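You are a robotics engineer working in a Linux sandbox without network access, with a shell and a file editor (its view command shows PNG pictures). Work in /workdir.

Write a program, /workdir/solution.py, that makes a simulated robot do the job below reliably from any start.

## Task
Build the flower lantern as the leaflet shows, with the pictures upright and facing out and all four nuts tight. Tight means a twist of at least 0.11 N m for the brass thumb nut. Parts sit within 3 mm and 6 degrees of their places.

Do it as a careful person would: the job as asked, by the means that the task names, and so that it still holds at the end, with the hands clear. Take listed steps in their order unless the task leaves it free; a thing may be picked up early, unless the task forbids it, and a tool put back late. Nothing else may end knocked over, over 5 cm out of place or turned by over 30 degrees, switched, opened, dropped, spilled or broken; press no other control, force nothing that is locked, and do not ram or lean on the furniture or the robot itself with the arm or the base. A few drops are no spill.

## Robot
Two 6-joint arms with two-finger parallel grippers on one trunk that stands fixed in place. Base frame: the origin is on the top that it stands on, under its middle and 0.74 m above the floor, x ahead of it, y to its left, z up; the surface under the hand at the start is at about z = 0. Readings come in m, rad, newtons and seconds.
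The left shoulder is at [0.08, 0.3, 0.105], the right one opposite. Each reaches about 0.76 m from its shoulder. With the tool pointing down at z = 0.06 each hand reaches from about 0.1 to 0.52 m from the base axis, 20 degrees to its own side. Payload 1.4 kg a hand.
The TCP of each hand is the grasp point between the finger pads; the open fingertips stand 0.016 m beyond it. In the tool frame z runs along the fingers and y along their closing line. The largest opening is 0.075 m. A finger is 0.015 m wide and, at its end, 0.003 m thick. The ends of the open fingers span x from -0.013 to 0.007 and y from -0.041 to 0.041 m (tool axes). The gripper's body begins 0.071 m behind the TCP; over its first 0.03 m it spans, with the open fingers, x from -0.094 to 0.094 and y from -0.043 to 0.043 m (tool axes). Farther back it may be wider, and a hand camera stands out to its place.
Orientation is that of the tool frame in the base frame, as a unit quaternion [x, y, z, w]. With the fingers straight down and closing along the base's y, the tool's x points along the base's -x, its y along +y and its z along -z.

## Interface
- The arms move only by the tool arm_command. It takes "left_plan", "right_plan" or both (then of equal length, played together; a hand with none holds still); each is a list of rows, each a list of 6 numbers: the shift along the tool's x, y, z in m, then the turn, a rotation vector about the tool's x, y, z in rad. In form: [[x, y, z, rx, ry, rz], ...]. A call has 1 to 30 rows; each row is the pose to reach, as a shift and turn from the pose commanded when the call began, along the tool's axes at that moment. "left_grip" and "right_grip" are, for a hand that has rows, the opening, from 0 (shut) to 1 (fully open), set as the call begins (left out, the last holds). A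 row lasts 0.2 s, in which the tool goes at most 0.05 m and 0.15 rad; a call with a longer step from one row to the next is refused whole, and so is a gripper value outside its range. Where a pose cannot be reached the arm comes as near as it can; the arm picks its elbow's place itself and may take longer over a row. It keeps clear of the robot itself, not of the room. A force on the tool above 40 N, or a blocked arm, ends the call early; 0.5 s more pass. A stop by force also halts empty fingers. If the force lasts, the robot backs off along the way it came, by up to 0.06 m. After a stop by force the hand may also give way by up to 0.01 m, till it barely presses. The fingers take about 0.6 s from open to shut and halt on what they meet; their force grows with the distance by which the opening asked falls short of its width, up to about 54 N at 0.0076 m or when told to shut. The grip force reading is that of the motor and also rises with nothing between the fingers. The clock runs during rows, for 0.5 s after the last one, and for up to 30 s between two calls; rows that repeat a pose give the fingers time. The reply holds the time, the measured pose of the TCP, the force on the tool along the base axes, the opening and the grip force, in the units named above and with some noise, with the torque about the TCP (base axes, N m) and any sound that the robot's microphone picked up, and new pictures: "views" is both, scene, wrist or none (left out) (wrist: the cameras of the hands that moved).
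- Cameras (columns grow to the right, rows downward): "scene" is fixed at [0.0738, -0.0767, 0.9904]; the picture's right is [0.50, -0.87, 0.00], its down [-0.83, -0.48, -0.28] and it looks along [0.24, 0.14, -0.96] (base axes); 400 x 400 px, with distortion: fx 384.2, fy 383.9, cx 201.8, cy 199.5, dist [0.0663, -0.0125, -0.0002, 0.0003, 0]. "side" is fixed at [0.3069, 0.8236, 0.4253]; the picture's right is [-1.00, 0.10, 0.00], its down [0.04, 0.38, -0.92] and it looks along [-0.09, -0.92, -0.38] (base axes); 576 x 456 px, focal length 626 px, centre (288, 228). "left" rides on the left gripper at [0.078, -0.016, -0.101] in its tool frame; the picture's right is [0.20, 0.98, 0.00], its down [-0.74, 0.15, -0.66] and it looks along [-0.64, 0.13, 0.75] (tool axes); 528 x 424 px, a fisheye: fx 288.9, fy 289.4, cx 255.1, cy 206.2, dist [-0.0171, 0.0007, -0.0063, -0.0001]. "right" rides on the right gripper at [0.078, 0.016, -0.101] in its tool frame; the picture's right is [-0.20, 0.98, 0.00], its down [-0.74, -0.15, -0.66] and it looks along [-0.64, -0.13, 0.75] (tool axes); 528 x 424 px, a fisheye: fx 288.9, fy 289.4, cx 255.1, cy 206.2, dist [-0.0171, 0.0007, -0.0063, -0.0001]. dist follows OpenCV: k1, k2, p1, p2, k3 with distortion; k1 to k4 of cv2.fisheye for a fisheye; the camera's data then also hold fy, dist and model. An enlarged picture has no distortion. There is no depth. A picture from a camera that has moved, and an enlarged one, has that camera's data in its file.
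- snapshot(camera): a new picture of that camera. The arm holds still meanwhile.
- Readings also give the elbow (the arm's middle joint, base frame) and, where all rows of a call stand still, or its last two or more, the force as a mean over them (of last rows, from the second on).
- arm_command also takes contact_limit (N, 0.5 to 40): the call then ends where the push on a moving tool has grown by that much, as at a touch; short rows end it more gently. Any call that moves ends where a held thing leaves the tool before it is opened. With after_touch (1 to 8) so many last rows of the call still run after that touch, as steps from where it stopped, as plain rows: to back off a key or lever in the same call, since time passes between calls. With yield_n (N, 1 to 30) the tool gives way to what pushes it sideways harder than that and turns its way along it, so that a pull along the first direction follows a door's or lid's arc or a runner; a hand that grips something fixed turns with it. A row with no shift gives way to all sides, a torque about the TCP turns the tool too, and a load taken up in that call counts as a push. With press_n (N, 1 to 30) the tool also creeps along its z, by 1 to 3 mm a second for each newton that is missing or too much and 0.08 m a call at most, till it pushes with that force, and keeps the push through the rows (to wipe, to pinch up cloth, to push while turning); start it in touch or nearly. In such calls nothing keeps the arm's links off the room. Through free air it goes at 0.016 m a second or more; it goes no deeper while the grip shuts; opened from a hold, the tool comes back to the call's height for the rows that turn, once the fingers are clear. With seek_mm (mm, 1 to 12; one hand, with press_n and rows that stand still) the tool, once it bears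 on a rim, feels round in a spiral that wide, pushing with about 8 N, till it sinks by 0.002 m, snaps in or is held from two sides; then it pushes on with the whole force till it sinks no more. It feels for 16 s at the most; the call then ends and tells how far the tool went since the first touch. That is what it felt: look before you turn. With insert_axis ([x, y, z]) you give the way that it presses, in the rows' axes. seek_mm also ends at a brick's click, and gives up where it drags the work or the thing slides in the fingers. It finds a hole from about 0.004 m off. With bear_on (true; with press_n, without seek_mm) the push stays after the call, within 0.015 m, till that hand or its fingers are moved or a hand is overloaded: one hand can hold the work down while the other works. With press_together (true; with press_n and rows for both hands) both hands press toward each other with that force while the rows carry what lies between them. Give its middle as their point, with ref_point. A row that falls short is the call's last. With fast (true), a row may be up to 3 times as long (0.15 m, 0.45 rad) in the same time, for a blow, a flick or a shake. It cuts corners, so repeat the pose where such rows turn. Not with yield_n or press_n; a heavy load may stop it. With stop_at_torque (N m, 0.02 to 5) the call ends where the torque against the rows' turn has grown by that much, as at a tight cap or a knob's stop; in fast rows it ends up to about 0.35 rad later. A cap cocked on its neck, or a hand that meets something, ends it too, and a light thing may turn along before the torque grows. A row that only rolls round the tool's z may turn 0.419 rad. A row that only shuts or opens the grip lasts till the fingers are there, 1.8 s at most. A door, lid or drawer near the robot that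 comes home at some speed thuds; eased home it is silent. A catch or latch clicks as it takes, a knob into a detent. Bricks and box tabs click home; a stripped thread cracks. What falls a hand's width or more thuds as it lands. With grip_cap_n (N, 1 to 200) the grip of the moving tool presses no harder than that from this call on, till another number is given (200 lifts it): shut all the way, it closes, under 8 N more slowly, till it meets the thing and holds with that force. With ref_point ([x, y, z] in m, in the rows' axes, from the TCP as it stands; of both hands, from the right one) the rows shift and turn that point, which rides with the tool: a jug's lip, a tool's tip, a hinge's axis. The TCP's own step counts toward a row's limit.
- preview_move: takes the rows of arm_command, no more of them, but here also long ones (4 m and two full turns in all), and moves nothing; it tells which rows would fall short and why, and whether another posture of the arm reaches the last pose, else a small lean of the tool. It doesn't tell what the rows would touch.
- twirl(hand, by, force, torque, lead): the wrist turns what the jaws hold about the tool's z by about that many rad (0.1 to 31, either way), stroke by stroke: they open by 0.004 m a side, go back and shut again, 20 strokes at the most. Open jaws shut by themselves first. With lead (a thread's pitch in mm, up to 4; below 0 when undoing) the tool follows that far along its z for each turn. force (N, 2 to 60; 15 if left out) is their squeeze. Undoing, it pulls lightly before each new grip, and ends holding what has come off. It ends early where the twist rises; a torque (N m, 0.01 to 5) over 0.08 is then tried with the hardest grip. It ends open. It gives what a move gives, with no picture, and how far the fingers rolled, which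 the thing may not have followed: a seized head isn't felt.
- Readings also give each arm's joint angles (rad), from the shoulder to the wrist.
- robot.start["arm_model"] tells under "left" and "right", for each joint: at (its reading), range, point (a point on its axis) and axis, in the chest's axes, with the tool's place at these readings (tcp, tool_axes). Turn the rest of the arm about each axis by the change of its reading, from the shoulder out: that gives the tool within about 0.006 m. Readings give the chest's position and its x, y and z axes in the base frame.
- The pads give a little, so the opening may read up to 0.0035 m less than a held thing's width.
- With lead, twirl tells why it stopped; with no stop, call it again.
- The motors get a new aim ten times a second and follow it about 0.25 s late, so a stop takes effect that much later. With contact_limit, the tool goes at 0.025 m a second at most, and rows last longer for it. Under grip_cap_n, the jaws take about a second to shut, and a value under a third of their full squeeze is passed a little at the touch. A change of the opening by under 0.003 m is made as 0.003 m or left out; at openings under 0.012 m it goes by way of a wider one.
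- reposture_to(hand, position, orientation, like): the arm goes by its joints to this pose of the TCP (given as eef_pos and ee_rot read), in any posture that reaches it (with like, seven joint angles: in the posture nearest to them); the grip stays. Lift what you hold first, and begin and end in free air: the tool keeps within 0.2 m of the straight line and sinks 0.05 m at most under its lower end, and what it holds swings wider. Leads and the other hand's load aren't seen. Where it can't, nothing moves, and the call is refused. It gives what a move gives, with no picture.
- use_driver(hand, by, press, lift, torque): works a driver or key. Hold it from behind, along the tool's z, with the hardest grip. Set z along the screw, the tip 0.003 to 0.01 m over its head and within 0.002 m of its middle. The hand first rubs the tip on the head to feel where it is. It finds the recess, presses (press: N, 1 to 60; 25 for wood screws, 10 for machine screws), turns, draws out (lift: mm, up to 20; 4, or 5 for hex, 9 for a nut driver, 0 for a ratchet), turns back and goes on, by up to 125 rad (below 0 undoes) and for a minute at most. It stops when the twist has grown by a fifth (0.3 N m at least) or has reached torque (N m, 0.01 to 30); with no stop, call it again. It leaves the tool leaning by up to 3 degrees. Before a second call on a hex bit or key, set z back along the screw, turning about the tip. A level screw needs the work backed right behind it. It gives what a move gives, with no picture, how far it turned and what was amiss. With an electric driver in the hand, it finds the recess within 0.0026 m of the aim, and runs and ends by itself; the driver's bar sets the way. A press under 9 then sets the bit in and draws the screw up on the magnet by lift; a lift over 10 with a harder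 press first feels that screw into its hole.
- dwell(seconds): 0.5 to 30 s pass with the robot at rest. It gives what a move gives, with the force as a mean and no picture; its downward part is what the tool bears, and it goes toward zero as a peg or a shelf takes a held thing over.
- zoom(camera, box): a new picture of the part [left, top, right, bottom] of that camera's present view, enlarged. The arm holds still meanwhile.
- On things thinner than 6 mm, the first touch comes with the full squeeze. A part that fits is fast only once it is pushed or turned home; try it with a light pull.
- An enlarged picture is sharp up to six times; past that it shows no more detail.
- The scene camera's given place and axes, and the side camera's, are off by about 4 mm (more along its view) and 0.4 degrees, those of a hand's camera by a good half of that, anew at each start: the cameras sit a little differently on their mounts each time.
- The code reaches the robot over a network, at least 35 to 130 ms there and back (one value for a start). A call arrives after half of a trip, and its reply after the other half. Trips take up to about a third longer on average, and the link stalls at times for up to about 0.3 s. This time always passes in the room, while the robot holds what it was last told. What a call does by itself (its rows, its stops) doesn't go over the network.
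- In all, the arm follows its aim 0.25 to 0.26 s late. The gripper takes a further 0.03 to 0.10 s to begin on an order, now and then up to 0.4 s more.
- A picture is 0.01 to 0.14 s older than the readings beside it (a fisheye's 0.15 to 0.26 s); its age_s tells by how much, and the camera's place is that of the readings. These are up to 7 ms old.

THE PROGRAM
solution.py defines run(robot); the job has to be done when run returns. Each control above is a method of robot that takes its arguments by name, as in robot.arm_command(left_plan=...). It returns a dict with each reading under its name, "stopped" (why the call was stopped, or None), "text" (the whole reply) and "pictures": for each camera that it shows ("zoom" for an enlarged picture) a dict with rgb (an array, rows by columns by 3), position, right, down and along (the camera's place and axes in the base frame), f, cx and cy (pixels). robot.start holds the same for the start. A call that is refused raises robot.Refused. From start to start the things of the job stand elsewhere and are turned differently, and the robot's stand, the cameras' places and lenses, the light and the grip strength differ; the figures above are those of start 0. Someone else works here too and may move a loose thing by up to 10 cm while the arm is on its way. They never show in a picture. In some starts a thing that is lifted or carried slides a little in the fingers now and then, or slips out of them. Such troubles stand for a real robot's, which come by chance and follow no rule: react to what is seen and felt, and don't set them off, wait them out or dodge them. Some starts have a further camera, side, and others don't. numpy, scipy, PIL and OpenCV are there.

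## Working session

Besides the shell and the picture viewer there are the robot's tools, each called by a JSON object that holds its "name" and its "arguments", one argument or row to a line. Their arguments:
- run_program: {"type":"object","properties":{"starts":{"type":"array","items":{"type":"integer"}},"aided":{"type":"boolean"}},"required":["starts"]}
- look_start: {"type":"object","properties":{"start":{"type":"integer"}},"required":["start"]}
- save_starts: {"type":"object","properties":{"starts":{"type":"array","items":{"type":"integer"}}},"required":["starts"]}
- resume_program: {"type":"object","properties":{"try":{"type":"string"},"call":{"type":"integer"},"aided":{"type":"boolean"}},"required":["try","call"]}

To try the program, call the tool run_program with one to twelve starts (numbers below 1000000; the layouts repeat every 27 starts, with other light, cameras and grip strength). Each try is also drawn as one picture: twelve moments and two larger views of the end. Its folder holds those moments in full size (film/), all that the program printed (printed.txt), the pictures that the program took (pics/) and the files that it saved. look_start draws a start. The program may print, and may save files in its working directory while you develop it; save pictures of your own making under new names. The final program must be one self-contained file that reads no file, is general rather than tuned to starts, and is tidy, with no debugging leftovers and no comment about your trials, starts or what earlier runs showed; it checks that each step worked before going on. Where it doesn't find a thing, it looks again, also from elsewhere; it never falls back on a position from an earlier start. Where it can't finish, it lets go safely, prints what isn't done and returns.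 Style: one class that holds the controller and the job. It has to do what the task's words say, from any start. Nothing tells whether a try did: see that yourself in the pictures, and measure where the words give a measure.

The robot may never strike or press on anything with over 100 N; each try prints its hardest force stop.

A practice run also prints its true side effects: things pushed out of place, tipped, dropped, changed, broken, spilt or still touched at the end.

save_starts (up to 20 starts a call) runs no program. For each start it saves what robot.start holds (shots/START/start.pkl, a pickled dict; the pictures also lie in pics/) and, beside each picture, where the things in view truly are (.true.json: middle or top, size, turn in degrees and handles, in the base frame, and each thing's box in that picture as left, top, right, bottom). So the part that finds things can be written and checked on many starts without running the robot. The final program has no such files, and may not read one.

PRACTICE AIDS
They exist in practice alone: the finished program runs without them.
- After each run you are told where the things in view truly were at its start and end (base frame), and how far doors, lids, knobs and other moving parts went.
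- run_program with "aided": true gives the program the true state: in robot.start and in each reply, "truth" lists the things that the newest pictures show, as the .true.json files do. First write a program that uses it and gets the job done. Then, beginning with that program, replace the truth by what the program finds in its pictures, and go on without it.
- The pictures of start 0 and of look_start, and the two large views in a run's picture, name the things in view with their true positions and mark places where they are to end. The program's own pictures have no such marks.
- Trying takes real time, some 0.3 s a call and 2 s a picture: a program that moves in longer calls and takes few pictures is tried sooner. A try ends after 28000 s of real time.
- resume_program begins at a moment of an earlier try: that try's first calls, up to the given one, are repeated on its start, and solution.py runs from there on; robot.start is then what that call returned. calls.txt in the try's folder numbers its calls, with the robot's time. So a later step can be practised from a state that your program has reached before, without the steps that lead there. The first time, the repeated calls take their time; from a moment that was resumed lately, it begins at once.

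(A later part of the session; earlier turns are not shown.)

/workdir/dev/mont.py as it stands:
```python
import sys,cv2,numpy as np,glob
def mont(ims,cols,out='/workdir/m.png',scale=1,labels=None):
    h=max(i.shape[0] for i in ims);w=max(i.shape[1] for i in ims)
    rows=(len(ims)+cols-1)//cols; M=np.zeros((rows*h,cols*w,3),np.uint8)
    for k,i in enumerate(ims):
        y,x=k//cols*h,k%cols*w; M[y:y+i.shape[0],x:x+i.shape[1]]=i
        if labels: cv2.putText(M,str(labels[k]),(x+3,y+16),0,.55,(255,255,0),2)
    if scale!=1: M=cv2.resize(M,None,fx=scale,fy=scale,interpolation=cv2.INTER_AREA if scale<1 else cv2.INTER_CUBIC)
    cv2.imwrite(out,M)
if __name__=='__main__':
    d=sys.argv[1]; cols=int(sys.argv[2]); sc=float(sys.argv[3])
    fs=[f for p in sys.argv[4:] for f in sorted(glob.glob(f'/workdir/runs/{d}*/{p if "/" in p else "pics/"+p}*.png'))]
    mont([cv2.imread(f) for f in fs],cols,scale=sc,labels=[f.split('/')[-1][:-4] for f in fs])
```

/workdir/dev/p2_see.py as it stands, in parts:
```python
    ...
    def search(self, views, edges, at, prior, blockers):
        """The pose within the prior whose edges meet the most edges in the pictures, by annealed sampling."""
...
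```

```bash
cd /workdir/runs/030_start145; sed -n 343,400p log.txt | cut -c1-200; ls dbg | head -300 | tr '\n' ' ' | cut -c1-1500
```

```text
[206 257s 525r] == INSTALL panel right at [263.94 -22.85   9.01] lean 20 cost 1.0
[209 261s 530r]    grid right [-0.02  0.1  -0.07]mm [-0.05 -0.07 -0.06]deg 1.0 sd [ 0.28  0.35  0.3 ]
[209 261s 530r]    fit panel loose [ 0.2  -0.54  0.28]mm [-0.02  0.25 -0.32]deg share 0.78 434
[209 261s 530r]    fit panel loose [10.73 -0.48  0.12]mm [-0.02  0.05 -0.02]deg share 0.43 434
[209 261s 530r]    fit panel loose [ 0.04  0.21 -0.32]mm [ 0.06 -0.4   0.06]deg share 0.89 434
[209 261s 530r]    fit panel loose [13.08 -0.33  0.13]mm [-0.    0.01  0.05]deg share 0.5 434
[209 261s 530r]    fit panel loose [-3.32 -0.53  0.47]mm [-0.04  0.06 -0.01]deg share 0.65 434
[209 261s 530r]    fit panel loose [-0.02 -0.51 -0.01]mm [ 0.03 -0.    0.02]deg share 0.44 378
[209 261s 530r] RELOCATED True panel[264 -23   9]t0 T[-5.8  2.3  0.1] tilt 2.7/4
[215 268s 540r]    grid right [-0.17  0.49 -0.21]mm [-0.05 -0.01  0.09]deg 1.0 sd [ 0.17  0.17  0.16]
[215 268s 540r]    fit panel loose [ 0.39  0.02 -0.03]mm [ 0.03 -0.02 -0.14]deg share 0.93 150
[215 268s 540r] TOOK panel opening 0.0022 [-0.36 -0.39  0.34]mm [ 0.06 -0.13  0.12]deg
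[215 268s 540r]    GRIPPED T[-4.9  2.3 -0.8] tilt 0.3/0
[219 274s 554r]    grid right [-0.09  0.04  0.34]mm [ 0.03  0.07  0.14]deg 1.0 sd [ 0.36  0.36  0.24]
[219 274s 554r]    fit base loose [ 0.03 -0.06  0.03]mm [ 0.05  0.01 -0.04]deg share 0.75 300
[219 274s 554r]    fit panel held [-0.11 -0.02  0.07]mm [-0.01  0.14 -0.  ]deg share 0.4 196
[219 274s 554r]    fit panel held [-5.24 -0.02  2.61]mm [ 0.03 -3.52 -0.01]deg share 0.43 204
[219 274s 554r]    HELD [ 0.1  -0.02 -0.11]mm [ 0.01  0.14 -0.01]deg T[-5.   1.6  9.5] tilt 0.2/2
[219 274s 554r]    fit post placed [ 0.14  0.02  0.04]mm [-0.    0.   -0.12]deg share 0.98 161
[219 274s 554r]    fit post placed [-0.08  0.4   0.01]mm [ 0.01 -0.01 -0.47]deg share 0.89 228
[219 274s 554r]    REL panel [ -0.78 -12.58 108.06]mm [ 0.12  0.22  0.14]deg F [-1.   0.7 -0.5]
[222 276s 563r]    grid right [ 0.57 -0.8   0.03]mm [-0.21  0.01 -0.17]deg 0.99 sd [ 0.38  0.37  0.28]
[222 276s 563r]    fit base loose [-0.02 -0.02  0.1 ]mm [ 0.04  0.03 -0.02]deg share 0.76 297
[222 276s 563r]    fit panel held [-0.19 -0.05 -0.03]mm [-0.02  0.11  0.  ]deg share 0.36 196
[222 276s 563r]    fit panel held [-6.18  0.04  5.15]mm [-0.06 -4.27  0.12]deg share 0.46 208
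[222 276s 563r]    HELD [ 4.05 -0.12 -6.98]mm [ 0.04 -4.27 -0.03]deg T[-14.4   1.8  14.5] tilt 4.7/3
[222 276s 563r]    fit post placed [ 0.07  0.05  0.13]mm [-0.01  0.02  0.1 ]deg share 0.95 158
[222 276s 563r]    fit post placed [ 0.19  0.77  0.05]mm [-0.11 -0.   -2.32]deg share 0.87 230
[222 276s 563r]    REL panel [ -5.42  -9.14 109.13]mm [-1.46 -4.51 -0.95]deg F [-0.6 -1.1 -1.2]
[225 279s 574r]    grid right [ 0.81 -0.96  0.1 ]mm [-0.07  0.02 -0.23]deg 1.0 sd [ 0.39  0.34  0.27]
[225 279s 575r]    fit base loose [-0.03  0.1   0.12]mm [ 0.05  0.04  0.01]deg share 0.79 295
[225 279s 575r]    fit panel held [ 0.1   0.07 -0.11]mm [ 0.01 -0.03 -0.02]deg share 0.32 208
[225 279s 575r]    fit panel held [ 1.03 -0.02 -1.92]mm [ 0.02 -1.33  0.04]deg share 0.5 208
[225 279s 575r]    HELD [ 3.57 -0.08 -4.86]mm [ 0.02 -5.6  -0.02]deg T[-13.3   2.8  12.8] tilt 2.5/7
[225 279s 575r]    fit post placed [ 0.04  0.04  0.12]mm [-0.01  0.03  0.04]deg share 0.96 159
[225 279s 575r]    fit post placed [ 0.03  0.85 -0.02]mm [-0.14 -0.01 -2.12]deg share 0.91 214
[225 279s 575r]    REL panel [  2.22  -9.76 101.31]mm [-2.03 -1.44 -0.56]deg F [-3.3 -1.6 -3.3]
[228 282s 586r]    grid right [ 0.06  0.4   0.09]mm [-0.01  0.01  0.09]deg 1.0 sd [ 0.39  0.34  0.25]
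[228 282s 586r]    fit base loose [ 0.01 -0.22  0.07]mm [ 0.06  0.03 -0.  ]deg share 0.78 297
[228 282s 586r]    fit panel held [-0.27  0.01  0.32]mm [ 0.    0.36 -0.01]deg share 0.47 208
[228 282s 587r]    fit panel held [-0.29  0.03  0.39]mm [ 0.    0.35 -0.02]deg share 0.47 208
[228 282s 587r]    HELD [ 3.76 -0.08 -5.25]mm [ 0.01 -5.24 -0.02]deg T[-13.8   2.1  13.8] tilt 2.4/8
[228 282s 587r]    fit post placed [ 0.12  0.05  0.07]mm [-0.01  0.01 -0.01]deg share 0.96 149
[228 282s 587r]    fit post placed [ 0.03  0.84  0.  ]mm [-0.11 -0.01 -2.43]deg share 0.91 224
[228 282s 587r]    REL panel [  0.5   -9.53 104.33]mm [-2.37  0.03 -0.57]deg F [-0.4 -1.7 -0.6]
[231 285s 598r]    grid right [-0.08 -0.24  0.18]mm [-0.06 -0.04 -0.09]deg 0.99 sd [ 0.38  0.34  0.25]
[231 285s 599r]    fit base loose [ 0.02  0.59  0.04]mm [ 0.05  0.03  0.09]deg share 0.81 290
[231 285s 599r]    fit panel held [-0.17  0.07  0.19]mm [ 0.01  0.3  -0.02]deg share 0.46 208
[231 285s 599r]    fit panel held [ 0.31  0.01 -1.56]mm [ 0.02  0.72 -0.04]deg share 0.51 208
[231 285s 599r]    HELD [ 3.71 -0.01 -5.1 ]mm [ 0.01 -5.3  -0.  ]deg T[-13.7   2.4  13. ] tilt 2.2/8
[231 285s 599r]    fit post placed [ 0.12  0.03  0.06]mm [-0.    0.01  0.05]deg share 0.95 145
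[231 285s 599r]    fit post placed [-0.02  0.9  -0.01]mm [-0.11 -0.   -2.01]deg share 0.91 212
[231 285s 599r]    REL panel [  1.87  -9.61 102.55]mm [-2.19 -0.24 -0.56]deg F [-0.6 -1.4 -1.2]
[234 288s 611r]    grid right [ 0.22 -0.06  0.15]mm [ 0.   -0.   -0.02]deg 0.99 sd [ 0.38  0.34  0.25]
[234 288s 611r]    fit base loose [-0.03 -0.21  0.07]mm [ 0.04  0.03  0.  ]deg share 0.79 295
[234 288s 611r]    fit panel held [-0.17  0.06  0.19]mm [ 0.01  0.28 -0.02]deg share 0.47 208
[234 288s 611r]    fit panel held [ 0.26  0.   -1.39]mm [ 0.02  0.67 -0.04]deg share 0.5 208
[234 288s 611r]    HELD [ 3.72 -0.03 -5.12]mm [ 0.01 -5.31 -0.01]deg T[-13.5   2.2  13.4] tilt 2.2/8
0061.jpg 0062.jpg 0066.jpg 0067.jpg 0070.jpg 0071.jpg 0077.jpg 0078.jpg 0081.jpg 0082.jpg 0084.jpg 0085.jpg 0090.jpg 0091.jpg 0094.jpg 0095.jpg 0105.jpg 0106.jpg 0110.jpg 0111.jpg 0114.jpg 0115.jpg 0117.jpg 0118.jpg 0123.jpg 0124.jpg 0127.jpg 0128.jpg 0140.jpg 0141.jpg 0144.jpg 0145.jpg 0148.jpg 0149.jpg 0151.jpg 0152.jpg 0156.jpg 0157.jpg 0160.jpg 0161.jpg 0167.jpg 0168.jpg 0171.jpg 0172.jpg 0175.jpg 0176.jpg 0178.jpg 0179.jpg 0183.jpg 0184.jpg 0187.jpg 0188.jpg 0195.jpg 0196.jpg 0201.jpg 0202.jpg 0205.jpg 0206.jpg 0208.jpg 0209.jpg 0214.jpg 0215.jpg 0218.jpg 0219.jpg 0221.jpg 0222.jpg 0224.jpg 0225.jpg 0227.jpg 0228.jpg 0230.jpg 0231.jpg 0233.jpg 0234.jpg 0236.jpg 0237.jpg 0239.jpg 0240.jpg 0242.jpg 0243.jpg 0245.jpg 0246.jpg 0248.jpg 0249.jpg 0251.jpg 0252.jpg 0254.jpg 0255.jpg 0257.jpg 0258.jpg 0260.jpg 0261.jpg 0263.jpg 0264.jpg 0268.jpg 0269.jpg 0271.jpg 0272.jpg 0274.jpg 0275.jpg 0277.jpg 0278.jpg 0280.jpg 0281.jpg 0283.jpg 0284.jpg 0286.jpg 0287.jpg 0289.jpg 0290.jpg 0292.jpg 0293.jpg 0295.jpg 0296.jpg 0298.jpg 0299.jpg 0301.jpg 0302.jpg 0304.jpg 0305.jpg 0307.jpg 0308.jpg 0310.jpg 0311.jpg 0313.jpg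 0314.jpg 0318.jpg 0319.jpg 0321.jpg 0322.jpg 0324.jpg 0325.jpg 0327.jpg 0328.jpg 0330.jpg 0331.jpg 0333.jpg 0334.jpg 0336.jpg 0337.jpg 0339.jpg 0340.jpg 0342.jpg 0343.jpg 0345.jpg 0346.jpg 0348.jpg 0349.jpg 0351.jpg 0352.jpg 0354.jpg 0355.jpg 0357.jpg 0358.jpg 0360.jpg 0361.jpg 0363.jpg 0364.jpg 0368.jpg 0369.jpg 0388.jpg 0389.jpg 0396.jpg 0397.jpg 0400.jpg 0401.jpg 0413.j
```

```bash
cd /workdir/dev; cat p2_see.py; cat dm.py
```

```text
    # ------------------------------------------------------------------ cameras

    @staticmethod
    def make_view(camera, picture):
        u, _, vt = np.linalg.svd(np.array([picture["right"], picture["down"], picture["along"]], float).T)
        read = pose(picture["position"], u @ vt)
        rgb = cv2.GaussianBlur(np.asarray(picture["rgb"], np.float32), (0, 0), 0.8)
        return Record(camera=camera, rgb=rgb, read=read, pose=read, model=picture.get("model"),
                      dist=picture.get("dist"), f=np.array([picture["f"], picture.get("fy", picture["f"])]),
                      c=np.array([picture["cx"], picture["cy"]]) - 0.5, size=np.array(rgb.shape[1::-1]),
                      fields={}, hand=[])

    @staticmethod
    def project(view, points):
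        p = (np.asarray(points, float) - view.pose[:3, 3]) @ view.pose[:3, :3]
        if view.model == "fisheye":
            angle = np.arctan2(np.linalg.norm(p[..., :2], axis=-1), p[..., 2])[..., None]
            return unit(p[..., :2]) * angle * (1 + view.dist[0] * angle ** 2) * view.f + view.c
        flat = p[..., :2] / np.maximum(p[..., 2:], 1e-4)
        if view.model:
            flat = flat * (1 + view.dist[0] * np.minimum((flat ** 2).sum(-1, keepdims=True), 1))
        return flat * view.f + view.c

    @staticmethod
    def rays(view, pixels):
        """The directions, in the camera's axes, of pixels of an enlarged picture."""
        flat = (np.asarray(pixels, float) - view.c) / view.f
        return unit(np.concatenate([flat, np.ones_like(flat[..., :1])], -1))

    def on_level(self, view, pixels, z):
        rays = self.rays(view, pixels) @ view.pose[:3, :3].T
        return view.pose[:3, 3] + rays * (z - view.pose[2, 3]) / np.minimum(rays[..., 2:], -1e-3)

    @staticmethod
    def sample(image, pixels):
        pixels = np.asarray(pixels, np.float32)
        return cv2.remap(image, pixels if pixels.ndim == 3 else pixels[None], None, cv2.INTER_LINEAR,
                         borderMode=cv2.BORDER_REPLICATE)

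    @staticmethod
    def is_green(rgb):
        r, g, b = np.moveaxis(rgb + 4, -1, 0)
        return (g > 1.2 * r) & (g > 1.02 * b) & (b > 0.85 * r)

    # ------------------------------------------------------------------ a camera's place, from the mat's grid

    def grid_points(self, view):
        """Rays to points on the grid's lines, and for each the mat's axis that its line crosses."""
        green = self.is_green(cv2.GaussianBlur(view.rgb, (0, 0), 1.0))
        green = cv2.erode(green.astype(np.uint8), np.ones((5, 5), np.uint8), borderValue=0)
        rows, columns = np.nonzero(green[::6, ::6])
        pixels, axes = [np.zeros((0, 2))], [np.zeros(0, int)]
        seen = place(inverse(self.mat), self.on_level(view, np.c_[columns, rows] * 6, MAT_TOP))[:, :2]
        seen = seen[(abs(seen) < MAT_HALF + 0.03).all(1)]
        if len(seen) > 30 and np.ptp(seen, axis=0).min() > 0.01:
            grey, step = np.log(view.rgb.sum(-1) + 20), 0.4 * MM
            for axis in (0, 1):
                def pixel(a, b):
                    return self.project(view, self.mat[:3, 3] + a[..., None] * self.mat[:3, axis]
                                        + b[..., None] * self.mat[:3, 1 - axis]).astype(np.float32)
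                across = np.arange(seen[:, axis].min(), seen[:, axis].max(), step)
                along = np.arange(seen[:, 1 - axis].min(), seen[:, 1 - axis].max(), MM)
                flat = pixel(*np.meshgrid(across, along))
                free = cv2.erode(cv2.remap(green, flat, None, cv2.INTER_NEAREST), np.ones((7, 11), np.uint8),
                                 borderValue=0)[::4] > 0
                level = cv2.blur(self.sample(grey, flat), (1, 7))[::4]
                level = ndimage.gaussian_filter1d(level, 1.3, axis=1)
                left, right = level - np.roll(level, 4, 1), level - np.roll(level, -4, 1)
                ridge = left + right
                i, j = np.nonzero((free & (np.minimum(left, right) > 0.012)
                                   & (ridge == cv2.dilate(ridge, np.ones((1, 41), np.uint8))))[:, 1:-1])
                a, b, c = ridge[i, j], ridge[i, j + 1], ridge[i, j + 2]
                pixels.append(pixel(across[j + 1] + 0.5 * step * (a - c) / np.minimum(a - 2 * b + c, -1e-6), along[::4][i]))
                axes.append(np.full(len(i), axis))
        return self.rays(view, np.concatenate(pixels)), np.concatenate(axes)

    def grid_misfit(self, camera, rays, axes):
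        """How far each grid point lies from its line, the change of that with the camera's pose, and its range."""
        directions, across = rays @ camera[:3, :3].T, self.mat[:3, :3].T[axes]
        reach = directions * (camera[2, 3] - MAT_TOP) / np.maximum(-directions[:, 2:], 1e-3)
        coordinate = ((camera[:3, 3] + reach - self.mat[:3, 3]) * across).sum(1) + axes * PITCH / 2
        index = np.floor(coordinate / PITCH)
        odd = np.where(axes == 0, np.isin(index, ODD_LINES[0]), np.isin(index, ODD_LINES[1]))
        slope = across - np.outer((directions * across).sum(1) / np.minimum(directions[:, 2], -1e-3), Z)
        return (coordinate - (index + 0.5) * PITCH + (odd - 0.5) * 0.48 * MM, np.c_[slope, np.cross(reach, slope)],
                np.linalg.norm(reach, axis=1) * np.linalg.norm(slope, axis=1))

    def fit_grid(self, view, prior):
        """The camera's pose that puts the grid points on the lines, with its information matrix; or None."""
        rays, axes = self.grid_points(view)
        if min(np.sum(axes == 0), np.sum(axes == 1)) < 8 or len(axes) < 40:
            return None
        some = self.rng.permutation(len(axes))[:240]
        count = int(np.clip(2e7 * np.trace(prior[3:, 3:]) - 200, 1, 12000))
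        steps = self.rng.normal(size=(count, 6)) @ np.linalg.cholesky(prior).T
        steps[0] = 0
        turned = Rotation.from_rotvec(steps[:, 3:]).as_matrix().transpose(0, 2, 1)
        directions = (rays[some] @ view.pose[:3, :3].T @ turned @ self.mat[:3, :3]).astype(np.float32)
        phase = (directions[:, np.arange(len(some)), axes[some]] / np.maximum(-directions[..., 2], 0.05)
                 * (view.pose[2, 3] + steps[:, 2:3] - MAT_TOP).astype(np.float32) * np.float32(2 * np.pi / PITCH))
        member = np.eye(2)[axes[some]]
        order = np.argsort(-np.hypot(np.cos(phase) @ member, np.sin(phase) @ member).sum(1))
        best, hold = None, np.linalg.inv(prior) / 25
        for step in steps[order[:4]]:
            camera = nudge(view.pose, step)
            wave = np.exp(2j * np.pi * self.grid_misfit(camera, rays, axes)[0] / PITCH) @ np.eye(2)[axes]
            camera[:3, 3] -= self.mat[:3, :2] @ np.angle(wave) * PITCH / (2 * np.pi)
            for width in np.array([3, 2, 1.5, 1, 0.7, 0.5, 0.4, 0.3, 0.3]) * MM:
                misfit, slope, distance = self.grid_misfit(camera, rays, axes)
                noise = np.hypot(0.25 * distance / view.f[0], 0.05 * MM)
                weight = (1 + (misfit / np.maximum(width, 2 * noise)) ** 2) ** -2 / noise ** 2
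                information = slope.T @ (slope * weight[:, None])
                camera = nudge(camera, -np.linalg.solve(information + hold, slope.T @ (weight * misfit)))
            share = np.mean(abs(misfit) < np.minimum(3 * noise, 1.2 * MM))
            if share > 0.6 and (best is None or share > best.share):
                best = Record(pose=camera, information=information / 4, share=share)
        if best:
            lines = np.round((best.pose[:3, 3] - view.pose[:3, 3]) @ self.mat[:3, :2] / PITCH)
            best.pose[:3, 3] -= self.mat[:3, :2] @ lines * PITCH
        return best

    # ------------------------------------------------------------------ a part's place, from its edges

    @staticmethod
    def hidden(eye, points, blockers):
        """Which points lie behind or in one of the blockers: each a pose, the planes of a solid and a margin."""
        covered = np.zeros(len(points), bool)
        for at, planes, margin in blockers:
            normals = planes[:, :3] @ at[:3, :3].T
            start = normals @ (eye - at[:3, 3]) + planes[:, 3] - margin
            rate = (points - eye) @ normals.T + 1e-12
            cut = -start / rate
            enter, leave = np.where(rate < 0, cut, 0).max(1), np.where(rate > 0, cut, 9).min(1)
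            covered |= (enter < leave) & (leave > 0) & (enter < 1 - 2.5 * MM / np.linalg.norm(points - eye, axis=1))
        return covered

    def outline(self, view, edges, at, blockers=None):
        """A shape's edge samples in a view: which show, their pixels, normals and motion with the pose."""
        eye, axes = view.pose[:3, 3], at[:3, :3].T
        points, along, face_a, face_b = place(at, edges[:, :3]), *(edges[:, i:i + 3] @ axes for i in (3, 6, 9))
        sight = eye - points
        sees_a, sees_b = [(unit(sight) * face).sum(1) for face in (face_a, face_b)]
        is_barrel, outward = ~edges[:, 6:9].any(1), unit(np.cross(along, sight))
        sign = np.where(is_barrel, edges[:, 11], np.sign((outward * (face_a + face_b)).sum(1)))
        bulge = np.where((~is_barrel & (np.minimum(sees_a, sees_b) > 0))[:, None], unit(face_a + face_b), outward * sign[:, None])
        points = points + edges[:, 12:] * (bulge - (face_a + face_b) * ~is_barrel[:, None])
        pixels = self.project(view, points)
        local = (points - eye) @ view.pose[:3, :3]
        depth = np.maximum(local[:, 2], 1e-3)
        shift = (view.pose[:3, :2].T - (local[:, :2] / depth[:, None])[..., None] * view.pose[:3, 2]) * (view.f[0] / depth)[:, None, None]
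        tangent = (shift @ along[..., None])[..., 0]
        scale = view.f[0] / depth
        shows = ((is_barrel | (np.maximum(sees_a, sees_b) > 0.1)) & (depth > 0.02) & (np.linalg.norm(tangent, axis=1) > 0.25 * scale)
                 & (pixels > 3).all(1) & (pixels < view.size - 4).all(1))
        if blockers and shows.any():
            shows[shows] = ~self.hidden(eye, points[shows], blockers)
        return Record(shows=shows, points=points, pixels=pixels, normals=unit(tangent[:, ::-1] * [1, -1]), scale=scale,
                      motion=np.concatenate([shift, np.cross((points - at[:3, 3])[:, None], shift)], -1))

    @staticmethod
    def edge_field(view, blur):
        """Thin edges as vectors of twice their direction, blurred so that a clear edge still peaks at about 1."""
        if 0 not in view.fields:
            dx, dy = [cv2.Sobel(view.rgb, cv2.CV_32F, i, 1 - i) / 8 for i in (1, 0)]
            tensor = cv2.GaussianBlur(np.dstack([(dx * dx - dy * dy).sum(-1), (2 * dx * dy).sum(-1)]), (0, 0), 0.8)
            size = np.sqrt(np.hypot(tensor[..., 0], tensor[..., 1])) + 1e-6
            angle = 0.5 * np.arctan2(tensor[..., 1], tensor[..., 0])
            here = np.dstack(np.meshgrid(*[np.arange(n, dtype=np.float32) for n in view.size]))
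            across = np.dstack([np.cos(angle), np.sin(angle)])
            crest = np.all([size >= cv2.remap(size, here + s * across, None, cv2.INTER_LINEAR) for s in (1, -1)], axis=0)
            view.grain = float(np.median(size))
            floor = 3.5 * view.grain + 0.008 * view.rgb.sum(-1)
            view.fields[0] = tensor * (crest / (size ** 2 + floor ** 2))[..., None]
        if blur not in view.fields:
            field = cv2.GaussianBlur(view.fields[0], (0, 0), blur) * 2.5 * blur
            view.fields[blur] = field / np.maximum(np.hypot(field[..., :1], field[..., 1:]), 1)
        return view.fields[blur]

    def search(self, views, edges, at, prior, blockers):
        """The pose within the prior whose edges meet the most edges in the pictures, by annealed sampling."""
        root, seen = np.linalg.cholesky(prior), []
        for view, blocking in zip(views, blockers):
            trace = self.outline(view, edges, at, blocking)
            some = self.rng.permutation(np.flatnonzero(trace.shows))[:220]
            if len(some) > 5:
                (nx, ny), motion = trace.normals[some].T, trace.motion[some] @ root
                seen.append((view, trace.pixels[some], motion, np.c_[nx * nx - ny * ny, 2 * nx * ny].astype(np.float32),
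                             np.sqrt((motion ** 2).sum((1, 2)).mean())))
        if not seen:
            return at
        kept, width, widest = np.zeros((1, 6)), 1.3, max(entry[4] for entry in seen)
        while True:
            count = 1500 if len(kept) == 1 else 500
            draws = np.r_[kept, kept[self.rng.integers(len(kept), size=count)] + width * self.rng.normal(size=(count, 6))]
            score = 0
            for view, pixels, motion, double, extent in seen:
                field = self.edge_field(view, min((1.2, 2.0, 3.5, 6.0), key=lambda b: abs(b - 0.25 * width * extent)))
                moved = pixels + (draws @ motion.reshape(-1, 6).T).reshape(len(draws), -1, 2)
                score = score + np.maximum((self.sample(field, moved) * double).sum(-1), 0).sum(1)
            score = score / sum(len(entry[1]) for entry in seen) - 0.004 * (draws ** 2).sum(1)
            kept, width = draws[np.argsort(-score)[:25]], width * 0.55
            if width * widest < 1.0:
                return nudge(at, root @ kept[0])

    def match(self, view, trace, reach):
        """For the samples that show: the offset in pixels to the nearest clear edge, and how clear it is."""
        self.edge_field(view, 0)
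        pixels, normals = trace.pixels[trace.shows], trace.normals[trace.shows]
        offsets = np.arange(-reach - 2, reach + 2.1, 0.5)
        track = pixels[:, None] + offsets[:, None] * normals[:, None]
        rows = [self.sample(view.rgb, track + s * normals[:, None, ::-1] * [1, -1]) for s in (-1.5, 0, 1.5)]
        profile = sum(rows) / 3
        across = np.linalg.norm(profile[:, 3:] - profile[:, :-3], axis=-1) / 1.5
        along = np.linalg.norm(rows[0] - rows[2], axis=-1)[:, 2:-1] / 3
        floor = 2.5 * view.grain + 0.005 * profile.sum(-1)[:, 2:-1]
        clear = (across ** 2 / (across ** 2 + floor ** 2) * (across > 1.5 * along))[:, 1:-1]
        a, b, c = across[:, :-2], across[:, 1:-1], across[:, 2:]
        where = offsets[2:-3] + 0.25 + 0.25 * (a - c) / np.minimum(a - 2 * b + c, -1e-6)
        peak = (b >= a) & (b > c) & (b > 0.25 * b.max(1, keepdims=True))
        pick = np.arange(len(b)), np.argmax(peak * clear * np.exp(-0.5 * np.minimum((where / reach) ** 2, 50)), axis=1)
        return np.clip(where[pick], -20, 20), (peak * clear)[pick]

    def fit(self, thing, views, mean, prior):
        """Fits a thing's edges in the pictures, within a prior round a pose: its pose and the share of edges that were met."""
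        def blockers(at):
            return [others + [(at, planes, -0.8 * MM) for planes in thing.shape.solids] + view.hand for view in views]

        edges, others, hold = thing.shape.edges, self.blockers(thing), np.linalg.inv(prior)
        at = self.search(views, edges, mean, prior, blockers(mean))
        showing = [self.outline(view, edges, at, blocking).shows for view, blocking in zip(views, blockers(at))]
        for reach in (4.0, 3.0, 2.5, 2.0, 2.0, 2.0):
            information, pull, met = hold.copy(), hold @ gap(at, mean), [np.zeros(0)]
            for view, shows in zip(views, showing):
                trace = self.outline(view, edges, at)
                trace.shows &= shows
                if trace.shows.any():
                    offset, clear = self.match(view, trace, reach)
                    noise = np.hypot(0.35, 0.08 * MM * trace.scale[trace.shows])
                    weight = clear ** 2 / (1 + (offset / (0.75 * reach * noise)) ** 2) ** 2 / (2 * noise) ** 2
                    slope = (trace.normals[trace.shows, None] @ trace.motion[trace.shows])[:, 0]
                    information += slope.T @ (slope * weight[:, None])
                    pull += slope.T @ (weight * offset)
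                    met.append((clear > 0.4) & (abs(offset) < 0.4 + 1.6 * noise))
            at = nudge(at, np.linalg.solve(information, pull))
        met = np.concatenate(met)
        return Record(pose=at, count=len(met), share=met.sum() / max(len(met), 12))

import sys,glob,cv2
from mont import mont
d=glob.glob(f'/workdir/runs/{sys.argv[1]}')[0]; cols=int(sys.argv[2]); sc=float(sys.argv[3]); fs=[]
for a in sys.argv[4:]:
    lo,hi=(a.split('-')+[a])[:2]
    for n in range(int(lo),int(hi)+1): fs+=(glob.glob(f'{d}/dbg/{n:04d}.jpg') or sorted(glob.glob(f'{d}/pics/{n:03d}_*.png')))[:1]
mont([cv2.imread(f) for f in fs],cols,scale=sc,labels=[f.split('/')[-1][:-4] for f in fs]); print(len(fs))
```

```bash
cd /workdir/dev; python3 dm.py 030_start145 2 1.0 215 219 222 231
```

```text
4
```

View /workdir/m.png

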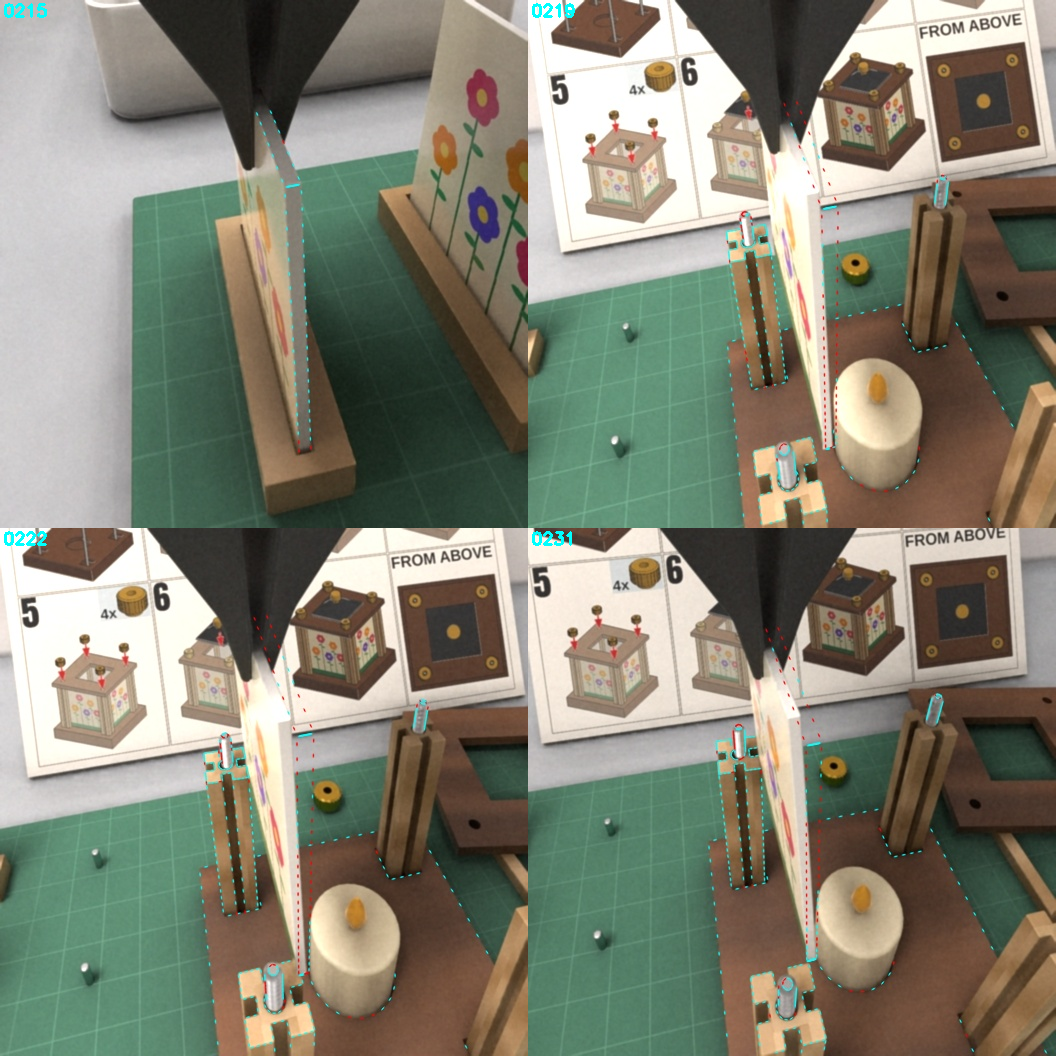

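```bash
cd /workdir/runs/030_start145; grep -nE "==|TROUBLE|FOUND|SURVEYED|SEATED|STEERED|STOPPED|not settled|TOOK|GRIPPED|TWIST" log.txt | cut -c1-200 | awk -F: '$1>740' | head -60; cd ..; for d in 02[6-9]_* 030_*; do grep -E "HELD" $d/log.txt | python3 -c "
import sys,re
import numpy as np
out=[]
for l in sys.stdin:
    m=re.search(r'\[(\d+) .*HELD \[(.*?)\]mm \[(.*?)\]deg',l)
    v=np.array(m[2].split(),float); a=np.array(m[3].split(),float)
    if abs(v).max()>2.5: 
        s=f'{v[0]:.0f},{v[2]:.0f},{a[1]:.0f}'
        if not out or out[-1][1]!=s: out.append((m[1],s))
print('$d', ' '.join(f'{a}:{b}' for a,b in out[:10]))"; done
```

```text
746:[365 409s 1112r] TROUBLE the panel does not go into its place advance:1822 install:1539 insert:1528
769:[386 433s 1176r] FOUND panel[264 -23   9]t0 T[-6.3  1.9  0.3] tilt 3.2/5
770:[386 433s 1176r] SURVEYED lost: []
772:[386 433s 1176r] == INSTALL panel right at [264.04 -23.16   8.87] lean 20 cost 1.0
783:[397 447s 1197r] TOOK panel opening 0.0022 [ 0.36 -0.15  0.02]mm [-0.07  0.19  0.1 ]deg
784:[397 447s 1197r]    GRIPPED T[-4.6  1.7 -0.6] tilt 0.3/0
788:[401 453s 1210r] TROUBLE the lantern is not where it was advance:1841 install:1539 insert:1512 sight:1452 view_lantern:1287
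795:[410 468s 1238r] FOUND base[ 392 -214    9]t0 T[-4.3  2.7 -0.5] tilt 0.0/0
796:[410 468s 1238r] SURVEYED lost: []
798:[410 468s 1238r] == INSTALL panel right held cost 0.4
828:[433 497s 1301r]    SEATED panel [-0.   -0.06  0.14]mm [ 0.11 -0.03  0.12]deg
830:[433 497s 1301r] == STEER panel right at [ 368.32 -176.56   31.06] lean 15 cost 8.8 turn -100 [-61.82 -13.37]
835:[442 505s 1315r] TOOK panel opening 0.0022 [-0.44 -0.06  0.6 ]mm [-0.03 -0.09 -0.05]deg
836:[442 505s 1315r]    GRIPPED T[-5.9  1.  -0.4] tilt 0.1/0
839:[447 515s 1354r]    STEERED [ 1.72 -5.65  0.04]mm [-0.03  0.06  3.71]deg
841:[447 515s 1354r] == INSTALL panel right at [327.99 -22.73   9.17] lean 20 cost 0.9
852:[457 528s 1375r] TOOK panel opening 0.0022 [ 0.18 -0.12  1.04]mm [-0.09  0.08  0.12]deg
853:[457 528s 1375r]    GRIPPED T[-4.9  2.1 -0.7] tilt 0.1/0
883:[476 549s 1429r]    SEATED panel [ 0.09  0.    0.23]mm [-0.07  0.15  0.68]deg
885:[476 549s 1429r] == STEER panel right at [ 312.28 -193.55   31.17] lean 15 cost 3.9 turn -90 [-2.07  4.55]
890:[483 556s 1441r] TOOK panel opening 0.0022 [-0.17 -0.03 -1.23]mm [ 0.02  0.03  0.09]deg
891:[483 556s 1441r]    GRIPPED T[-5.5  1.6 -0.3] tilt 0.1/0
894:[488 563s 1466r]    STEERED [ 0.91 -3.27 -0.06]mm [-0.04  0.06  4.77]deg
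896:[488 563s 1466r] == INSTALL panel right at [391.84 -22.71   9.18] lean 20 cost 1.0
907:[497 576s 1487r] TOOK panel opening 0.0022 [ 1.26  0.01 -0.43]mm [-0.09 -0.06  0.28]deg
908:[497 576s 1487r]    GRIPPED T[-4.3  2.  -0.7] tilt 0.1/0
938:[515 597s 1544r]    SEATED panel [ 0.   -0.    0.16]mm [ 0.12 -0.16  0.99]deg
940:[515 597s 1545r] == STEER panel right at [ 351.45 -272.62   31.01] lean 15 cost 1.6 turn -90 [ 1.91  6.81]
945:[523 605s 1556r] TOOK panel opening 0.0022 [-0.86 -0.11 -0.26]mm [ 0.01 -0.15  0.05]deg
946:[523 605s 1556r]    GRIPPED T[-5.1  2.  -0.5] tilt 0.1/0
949:[528 612s 1587r]    STEERED [-3.27  6.44 -0.  ]mm [-0.06 -0.    4.19]deg
951:[528 612s 1587r] == INSTALL panel right at [456.16 -22.96   8.82] lean 20 cost 1.2
962:[538 626s 1608r] TOOK panel opening 0.0022 [ 0.02 -0.3   0.54]mm [ 0.06 -0.21  0.18]deg
963:[538 626s 1608r]    GRIPPED T[-5.   1.8 -0.9] tilt 0.3/0
993:[559 649s 1671r]    SEATED panel [ 0.14  0.    0.2 ]mm [-0.1   0.61 -0.39]deg
995:[559 649s 1671r] == INSTALL frame right at [ 455.08 -403.87   18.03] lean 10 cost 0.8
1001:[569 658s 1685r] TOOK frame opening 0.0311 [-0.28 -0.   -0.42]mm [-0.08  0.07 -0.03]deg
1002:[569 658s 1685r]    GRIPPED T[-4.9  1.2 -0. ] tilt 0.1/0
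1020:[584 673s 1712r]    SEATED frame [-0.55  0.25  0.12]mm [ 0.07  0.01 -0.19]deg
1022:[584 673s 1713r] == SET_ASIDE nut right at [ 188.39 -532.21   14.  ] lean 148 cost 6.5
1037:[598 692s 1731r] TOOK nut opening 0.0158 [-0.11 -0.04 -0.16]mm [ 0.11 -0.04  0.07]deg
1038:[598 692s 1731r]    GRIPPED T[-4.5  1.3  0.2] tilt 179.8/180
1044:[605 705s 1751r] == INSTALL nut right at [ 268.98 -359.09    8.99] lean 10 cost 2.6
1059:[615 715s 1764r] TOOK nut opening 0.0169 [-0.28 -0.04 -0.2 ]mm [-0.02 -0.16  0.  ]deg
1060:[615 715s 1764r]    GRIPPED T[-5.   1.6  0.2] tilt 0.1/0
1081:[627 727s 1793r]    SEATED nut [-0.02  0.39  5.32]mm [-0.49  0.76 -0.19]deg
1130:[679 853s 2165r]    TWIST 0.15 [  0.     3.39  10.35   6.92   5.01   1.39   3.13   5.41  11.82  14.28  15.03]
1136:[693 868s 2198r]    TWIST 0.177 [  0.     0.79  15.68  16.15  17.73  14.47]
1142:[704 879s 2227r]    TWIST 0.173 [  0.     4.1   12.5   17.26  16.09]
1148:[720 894s 2271r]    TWIST 0.176 [  0.     1.13   4.74   4.35   3.53   1.95   8.19  13.73  17.56  16.57  12.04]
1154:[736 909s 2319r]    TWIST 0.183 [  0.     1.55   5.43   0.09   1.02   9.05   0.4    8.3   18.26  17.74  14.22]
1160:[738 909s 2323r] TROUBLE a nut does not become tight advance:1825 fasten:1806 screw:1614
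1180:[764 961s 2437r]    TWIST 0.193 [  0.     2.59   6.77   1.1    1.98   7.18  15.36  19.31  17.08]
1182:[765 962s 2440r] == INSTALL nut right at [ 324.7  -394.85    9.  ] lean 10 cost 2.5
1197:[773 974s 2457r] TOOK nut opening 0.016 [-0.38 -0.15  0.26]mm [ 0.05 -0.07 -0.01]deg
1198:[773 974s 2457r]    GRIPPED T[-5.4  1.4  0.2] tilt 0.1/0
1219:[786 985s 2483r]    SEATED nut [ 0.13  0.74  5.36]mm [-0.36 -0.16  0.11]deg
1265:[837 1085s 2707r]    TWIST 0.259 [  0.     2.64   8.28   6.93   3.38   0.24   2.98  16.31  19.33  22.77  25.88]
1267:[838 1086s 2708r] == SET_ASIDE nut right at [ 461.51 -514.48   18.1 ] lean 100 cost 2.9
1280:[841 1090s 2716r] TROUBLE the nut is not where it was advance:1830 set_aside:1430 take:1344
026_start55 
026_start59 
026_start63 
026_start67 
026_start70 
026_start74 
026_start76 
026_start79 
027_start108 
027_start110 
027_start116 
027_start118 
027_start128 
027_start130 
028_start128 
029_start128 
030_start136 
030_start141 345:3,7,-0 348:4,7,-0 356:3,7,-0
030_start145 222:4,-7,-4 225:4,-5,-6 228:4,-5,-5 261:4,-3,-4 264:4,-2,-5 269:13,-5,3 272:4,3,-4 275:3,3,-4 278:4,3,-4 281:3,3,-4
030_start148 296:1,3,-0 333:2,5,-0 353:2,4,-0
030_start149 
030_start155 138:12,17,2 151:21,12,9 164:20,13,8 190:20,12,9 203:18,14,7 229:20,13,8 242:18,14,8 255:18,14,7 268:16,15,6 281:15,15,5
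```

```bash
cd /workdir/dev; cat off.py; cat dbg.py | head -80
```

```text
"offline helpers"
import sys,pickle,glob,numpy as np,cv2,types,time
from mont import mont
np.set_printoptions(precision=2,suppress=True,linewidth=200)
def build(*files):
    m=types.ModuleType('sol'); exec(compile(''.join(open('/workdir/dev/'+f).read() for f in files),'sol','exec'),m.__dict__); return m
def logpics(run):
    for e in pickle.load(open(glob.glob(f'/workdir/runs/{run}/log.pkl')[0],'rb')):
        if 'pic' in e: yield e,dict(e['pic'],rgb=cv2.imdecode(e['pic']['rgb'],1))
def draw(B,view,items,up=1):
    im=np.clip(view.rgb*1.3,0,255).astype(np.uint8)[...,::-1].copy()
    if up!=1: im=cv2.resize(im,None,fx=up,fy=up,interpolation=cv2.INTER_CUBIC)
    for edges,at,bl in items:
        l=B.outline(view,edges,at,bl)
        if not l.shows.any(): continue
        o,c=B.match(view,l,2.)
        for p,n,ok in zip((l.pixels[l.shows]+.5)*up-.5,l.normals[l.shows],(c>.4)&(abs(o)<1.3)):
            t=n[::-1]*[1,-1]*1.5
            cv2.line(im,tuple(((p-t)*16).astype(int)),tuple(((p+t)*16).astype(int)),(255,255,0) if ok else (0,0,255),1,cv2.LINE_AA,4)
    return im[::-1,::-1].copy() if view.camera in ('left','right') else im
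import json,os
PARTS=sorted(f for f in os.listdir('/workdir/dev') if f[0]=='p' and f[1].isdigit() and f[2]=='_')
S=build(*PARTS,'truth.py'); globals().update({k:v for k,v in vars(S).items() if k[0]!='_'})
def truth_of(s): return [t for f in glob.glob(f'/workdir/shots/{s}/pics/*.true.json') for t in json.load(open(f))['things']]
def fake(s):
    d=pickle.load(open(f'/workdir/shots/{s}/start.pkl','rb')); B=S.LanternBuilder(types.SimpleNamespace(start=d))
    B.things=things_from_truth(B,truth_of(s)); B.mat=mat_from(B.things); B.base=next(t for t in B.things if t.kind=='base'); return B
LAYOUTS=[s for s in range(27) if s!=15]
def state(path):
    B=S.LanternBuilder.__new__(S.LanternBuilder); vars(B).update(pickle.load(open('/workdir/runs/'+path+'.pkl','rb')))
    for t in B.things: t.shape=S.SHAPES.get(t.kind,t.shape)
    return B
def picview(run,n,camera='left'):
    calls=[int(l.split()[0]) for l in open(f'/workdir/runs/{run}/calls.txt') if l.split()[-1]=='zoom']
    fs=sorted(glob.glob(f'/workdir/runs/{run}/pics/*_zoom.png'),key=lambda f:int(f.split('/')[-1].split('_')[0])); f=fs[calls.index(n)+len(fs)-len(calls)]
    j=json.load(open(f[:-4]+'.json')); j['rgb']=cv2.imread(f)[...,::-1]
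    return S.LanternBuilder.make_view(camera,j)

# ---- development only: logging
import time as _time, pickle as _pickle, os as _os, traceback as _tb
np.set_printoptions(precision=2, suppress=True, linewidth=200, sign=' ')
class Spy:
    def __init__(s, r): s.r = r; s.start = r.start; s.Refused = r.Refused; s.n = 0; s.last = r.start; s.t0 = _time.time(); s.time = 0; s.alltruth = []
    def __getattr__(s, name):
        def f(**k):
            s.n += 1; t0 = _time.time(); rep = getattr(s.r, name)(**k); TIMES[name] = TIMES.get(name, 0) + _time.time() - t0
            s.truth = rep.get('truth', []) or getattr(s, 'truth', [])
            if name != 'zoom':
                s.last = rep if 'time_s' in rep else s.last; s.time = rep.get('time_s', s.time)
                if rep.get('stopped'): log('STOPPED', name, rep['stopped'])
                for l in rep['text'].split('\n'):
                    if not l.startswith(('left', 'right', 'chest', 'time_s', 'taken')) and l.strip(): log('   TEXT', l[:260])
            return rep
        return f
SPY = None; TIMES = {}; LOG = open('log.txt', 'w')
def log(*a): print(f'[{SPY.n} {SPY.time:.0f}s {_time.time() - SPY.t0:.0f}r]', *a, file=LOG, flush=True)
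def mmdeg(g): return f'{g[:3] * 1e3}mm {g[3:] / DEG}deg'
def draw(B, view, items):
    im = np.clip(view.rgb * 1.2, 0, 255).astype(np.uint8)[..., ::-1].copy()
    for edges, at, bl in items:
        l = B.outline(view, edges, at, bl)
        if not l.shows.any(): continue
        o, c = B.match(view, l, 2.)
        for p, n, ok in zip(l.pixels[l.shows], l.normals[l.shows], (c > .4) & (abs(o) < 1.3)):
            t = n[::-1] * [1, -1] * 1.5
            cv2.line(im, tuple(((p - t) * 16).astype(int)), tuple(((p + t) * 16).astype(int)), (255, 255, 0) if ok else (0, 0, 255), 1, cv2.LINE_AA, 4)
    return im[::-1, ::-1].copy() if view.camera in HANDS else im
def wrap_method(name, after):
    if not hasattr(LanternBuilder, name): return
    old = getattr(LanternBuilder, name)
    def new(self, *a, **k):
        r = old(self, *a, **k); after(self, r, *a, **k); return r
    setattr(LanternBuilder, name, new)
VERBOSE = 1; SAVE = True
def _fit(B, r, thing, views, at, prior, edges=None, **k):
    if VERBOSE > 1 and (thing.state != 'lost' or r.share > .4): log('   fit', thing.kind, thing.state, mmdeg(gap(at, r.pose)), 'share', round(r.share, 2), r.count)
    if SAVE and thing.state != 'lost':
        for v in views:
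            if hasattr(v, 'n'):
                v.items[id(thing)] = (thing.shape.edges if edges is None else edges, r.pose, B.blockers(thing) + v.hand); PENDING[v.n] = (B, v)
PENDING = {}
def flush():
    _os.makedirs('dbg', exist_ok=True)
    for n, (B, v) in PENDING.items(): cv2.imwrite(f'dbg/{n:04d}.jpg', draw(B, v, v.items.values()))
    PENDING.clear()
def _zoom(B, v, *a, **k):
    flush()
    if v: v.n = SPY.n; v.items = {}
wrap_method('fit', _fit); wrap_method('zoom', _zoom)
def _grid(B, r, view, prior):
    if VERBOSE > 1: log('   grid', view.camera, *((mmdeg(gap(view.pose, r.pose)), round(r.share, 2), 'sd', np.sqrt(np.diag(inverse(r.information + np.eye(6))))[:3] * 1e3) if r else ('none',)))
wrap_method('fit_grid', _grid)
def _anch(old=LanternBuilder.anchor):
    def new(B, arm, view, fit, prior):
        n, eye = arm.anchors, view.pose; old(B, arm, view, fit, prior)
        if view.pose is not eye: log('anchor by edges', arm.name, arm.anchors > n, (B.eye(arm) - eye)[:3, 3] * 1e3)
    LanternBuilder.anchor = new
_anch()
def _cal(B, r, arm):
    sd = np.sqrt(np.diag(arm.cov)); log('calibrated', arm.name, 'foot', mmdeg(arm.error[FOOT_ERROR]), 'off', arm.error[OFFSET] / DEG, 'mount', mmdeg(arm.error[MOUNT]), 'sd', sd[MOUNT][:3] * 1e3, 'lash', arm.error[LASH] / DEG)
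wrap_method('calibrate', _cal)
def _settle(B, r, arm, *a, **k):
    if VERBOSE > 2: log('   settled', 'bias', arm.bias * 1e3, 'F', arm.force)
wrap_method('settle', _settle)
def begin(robot):
    global SPY
    SPY = Spy(robot); return LanternBuilder(SPY)
def by_truth(B):
    r = B.robot.snapshot(camera='scene'); t = B.robot.start['truth'] + r['truth']
    B.things = things_from_truth(B, list({(x['name'], round(x['centre'][0], 2), round(x['centre'][1], 2)): x for x in t}.values())); B.mat = mat_from(B.things); B.base = next(t for t in B.things if t.kind == 'base')
    log(len(B.things), 'things')
def save_state(B):
    flush(); _pickle.dump({k: v for k, v in vars(B).items() if k != 'robot'}, open(f'state{SPY.n}.pkl', 'wb')); log('STATE saved', {k: round(v) for k, v in TIMES.items()}, 'cpu', round(_time.process_time()))
def load_state(robot, path):
    global SPY
    SPY = Spy(robot); B = LanternBuilder.__new__(LanternBuilder); B.robot = SPY; vars(B).update(_pickle.load(open(path, 'rb')))
    SPY.n = int(path.split('state')[-1][:-4])
```

```bash
cd /workdir/runs/030_start155; grep -nE "==|TROUBLE|FOUND|SURVEYED|SEATED|STEERED|STOPPED|not settled|TOOK|GRIPPED|HELD|REL |lag|fit post held" log.txt | cut -c1-150 | awk -F'[][ ]' '$2>=125 && $2<=192' ; grep -nE "==|TROUBLE|FOUND|SURVEYED|SEATED|STOPPED" log.txt | cut -c1-150 | awk -F'[][ ]' '$2>=192 && $2<=420'; cd /workdir/dev;  python3 dm.py 030_start155 3 0.7 133-134 137-138 151 164
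```

```text
212:[134 172s 310r] TOOK post opening 0.0178 [ 0.2   0.06  0.02]mm [ 0.14 -0.04  0.14]deg
213:[134 172s 310r]    GRIPPED T[-5.5 -0.4  0.3] tilt 0.1/0
216:[138 176s 328r]    fit post held [-0.41  0.08 -0.03]mm [ 0.03  0.2   0.  ]deg share 0.36 182
217:[138 176s 328r]    fit post held [ -3.44   0.41 -19.6 ]mm [-0.01  2.43  0.05]deg share 0.56 200
218:[138 176s 328r]    HELD [ 11.63   0.01  16.52]mm [-0.03  2.48  0.02]deg T[-5.9 -0.8  1.1] tilt 2.8/3
219:[138 176s 328r]    REL post [ -6.65  10.8  111.  ]mm [ 1.13  2.54  1.4 ]deg F [-1.1  1.2 -0.8]
220:[148 188s 385r]    not settled
221:[148 188s 385r]    lag inf F [-5.   3.2 14. ]
224:[151 189s 394r]    fit post held [-0.06  0.06 -0.45]mm [ 0.02 -0.05 -0.  ]deg share 0.38 202
225:[151 189s 394r]    fit post held [-10.16   0.05  -1.33]mm [ 0.02  6.2   0.14]deg share 0.58 204
226:[151 189s 394r]    HELD [ 20.91   0.02  12.36]mm [-0.05  8.67  0.03]deg T[-9.2 -1.1 -0.3] tilt 2.4/2
227:[151 189s 394r]    REL post [-4.87 11.9  39.59]mm [ 1.31  2.04  1.6 ]deg F [-0.2  0.2  0.4]
228:[161 201s 450r]    not settled
229:[161 201s 450r]    lag inf F [-0.3  3.5 11.1]
233:[164 202s 461r]    fit post held [ 0.63 -0.06  0.12]mm [-0.01 -0.29 -0.01]deg share 0.62 200
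234:[164 202s 461r]    fit post held [ 1.91  0.04  0.32]mm [ 0.03 -1.08 -0.03]deg share 0.63 198
235:[164 202s 461r]    HELD [20.12 -0.12 12.6 ]mm [-0.03  8.37  0.04]deg T[-8.5 -0.4 -0.1] tilt 5.6/9
236:[164 202s 461r]    REL post [  7.13  12.44  38.04]mm [ 0.89 -5.5   7.48]deg F [ 0.9 -0.8  1.4]
237:[174 213s 520r]    not settled
238:[174 213s 520r]    lag inf F [-0.8  2.5  7.9]
242:[177 214s 529r]    fit post held [ 0.67 -0.15  0.12]mm [-0.05 -0.3  -0.01]deg share 0.59 198
243:[177 214s 529r]    fit post held [ 2.44 -0.2   0.39]mm [-0.1  -1.35 -0.03]deg share 0.64 200
244:[177 214s 529r]    HELD [20.03 -0.16 12.68]mm [-0.01  8.35  0.03]deg T[-8.8  0.3 -0.5] tilt 5.3/9
245:[177 214s 529r]    REL post [  8.46  12.91  37.56]mm [ 0.49 -5.3   7.2 ]deg F [ 0.2 -0.4 -0.7]
246:[187 226s 577r]    not settled
247:[187 226s 577r]    lag inf F [-1.8  3.9  8. ]
251:[190 227s 586r]    fit post held [ 0.11 -0.04  0.08]mm [-0.01 -0.06 -0.  ]deg share 0.64 202
252:[190 227s 586r]    fit post held [ 0.18 -0.06  0.17]mm [-0.03 -0.14 -0.01]deg share 0.63 200
253:[190 227s 586r]    HELD [20.45 -0.02 12.36]mm [-0.03  8.59  0.04]deg T[-8.9  0.7 -0.3] tilt 5.6/9
254:[190 227s 586r]    REL post [ 11.88  11.96  38.9 ]mm [ 0.74 -5.59  6.18]deg F [-0.9  0.6  0. ]
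345:[344 351s 1051r] TROUBLE the post does not go into its place advance:1841 install:1539 insert:1528
347:[345 354s 1057r] == INSTALL post left held cost 0.4
378:[373 379s 1112r]    SEATED post [ 0.04  0.04  0.46]mm [ 0.01 -0.22 -0.13]deg
380:[373 379s 1112r] == INSTALL post left at [ 392.14  224.9     8.96] lean 30 cost 1.2
413:[403 409s 1183r]    SEATED post [ 0.23  0.31  0.3 ]mm [ 0.13 -0.47 -0.12]deg
415:[403 409s 1183r] == INSTALL post left at [ 456.02  224.93    8.91] lean 30 cost 1.4
6
```

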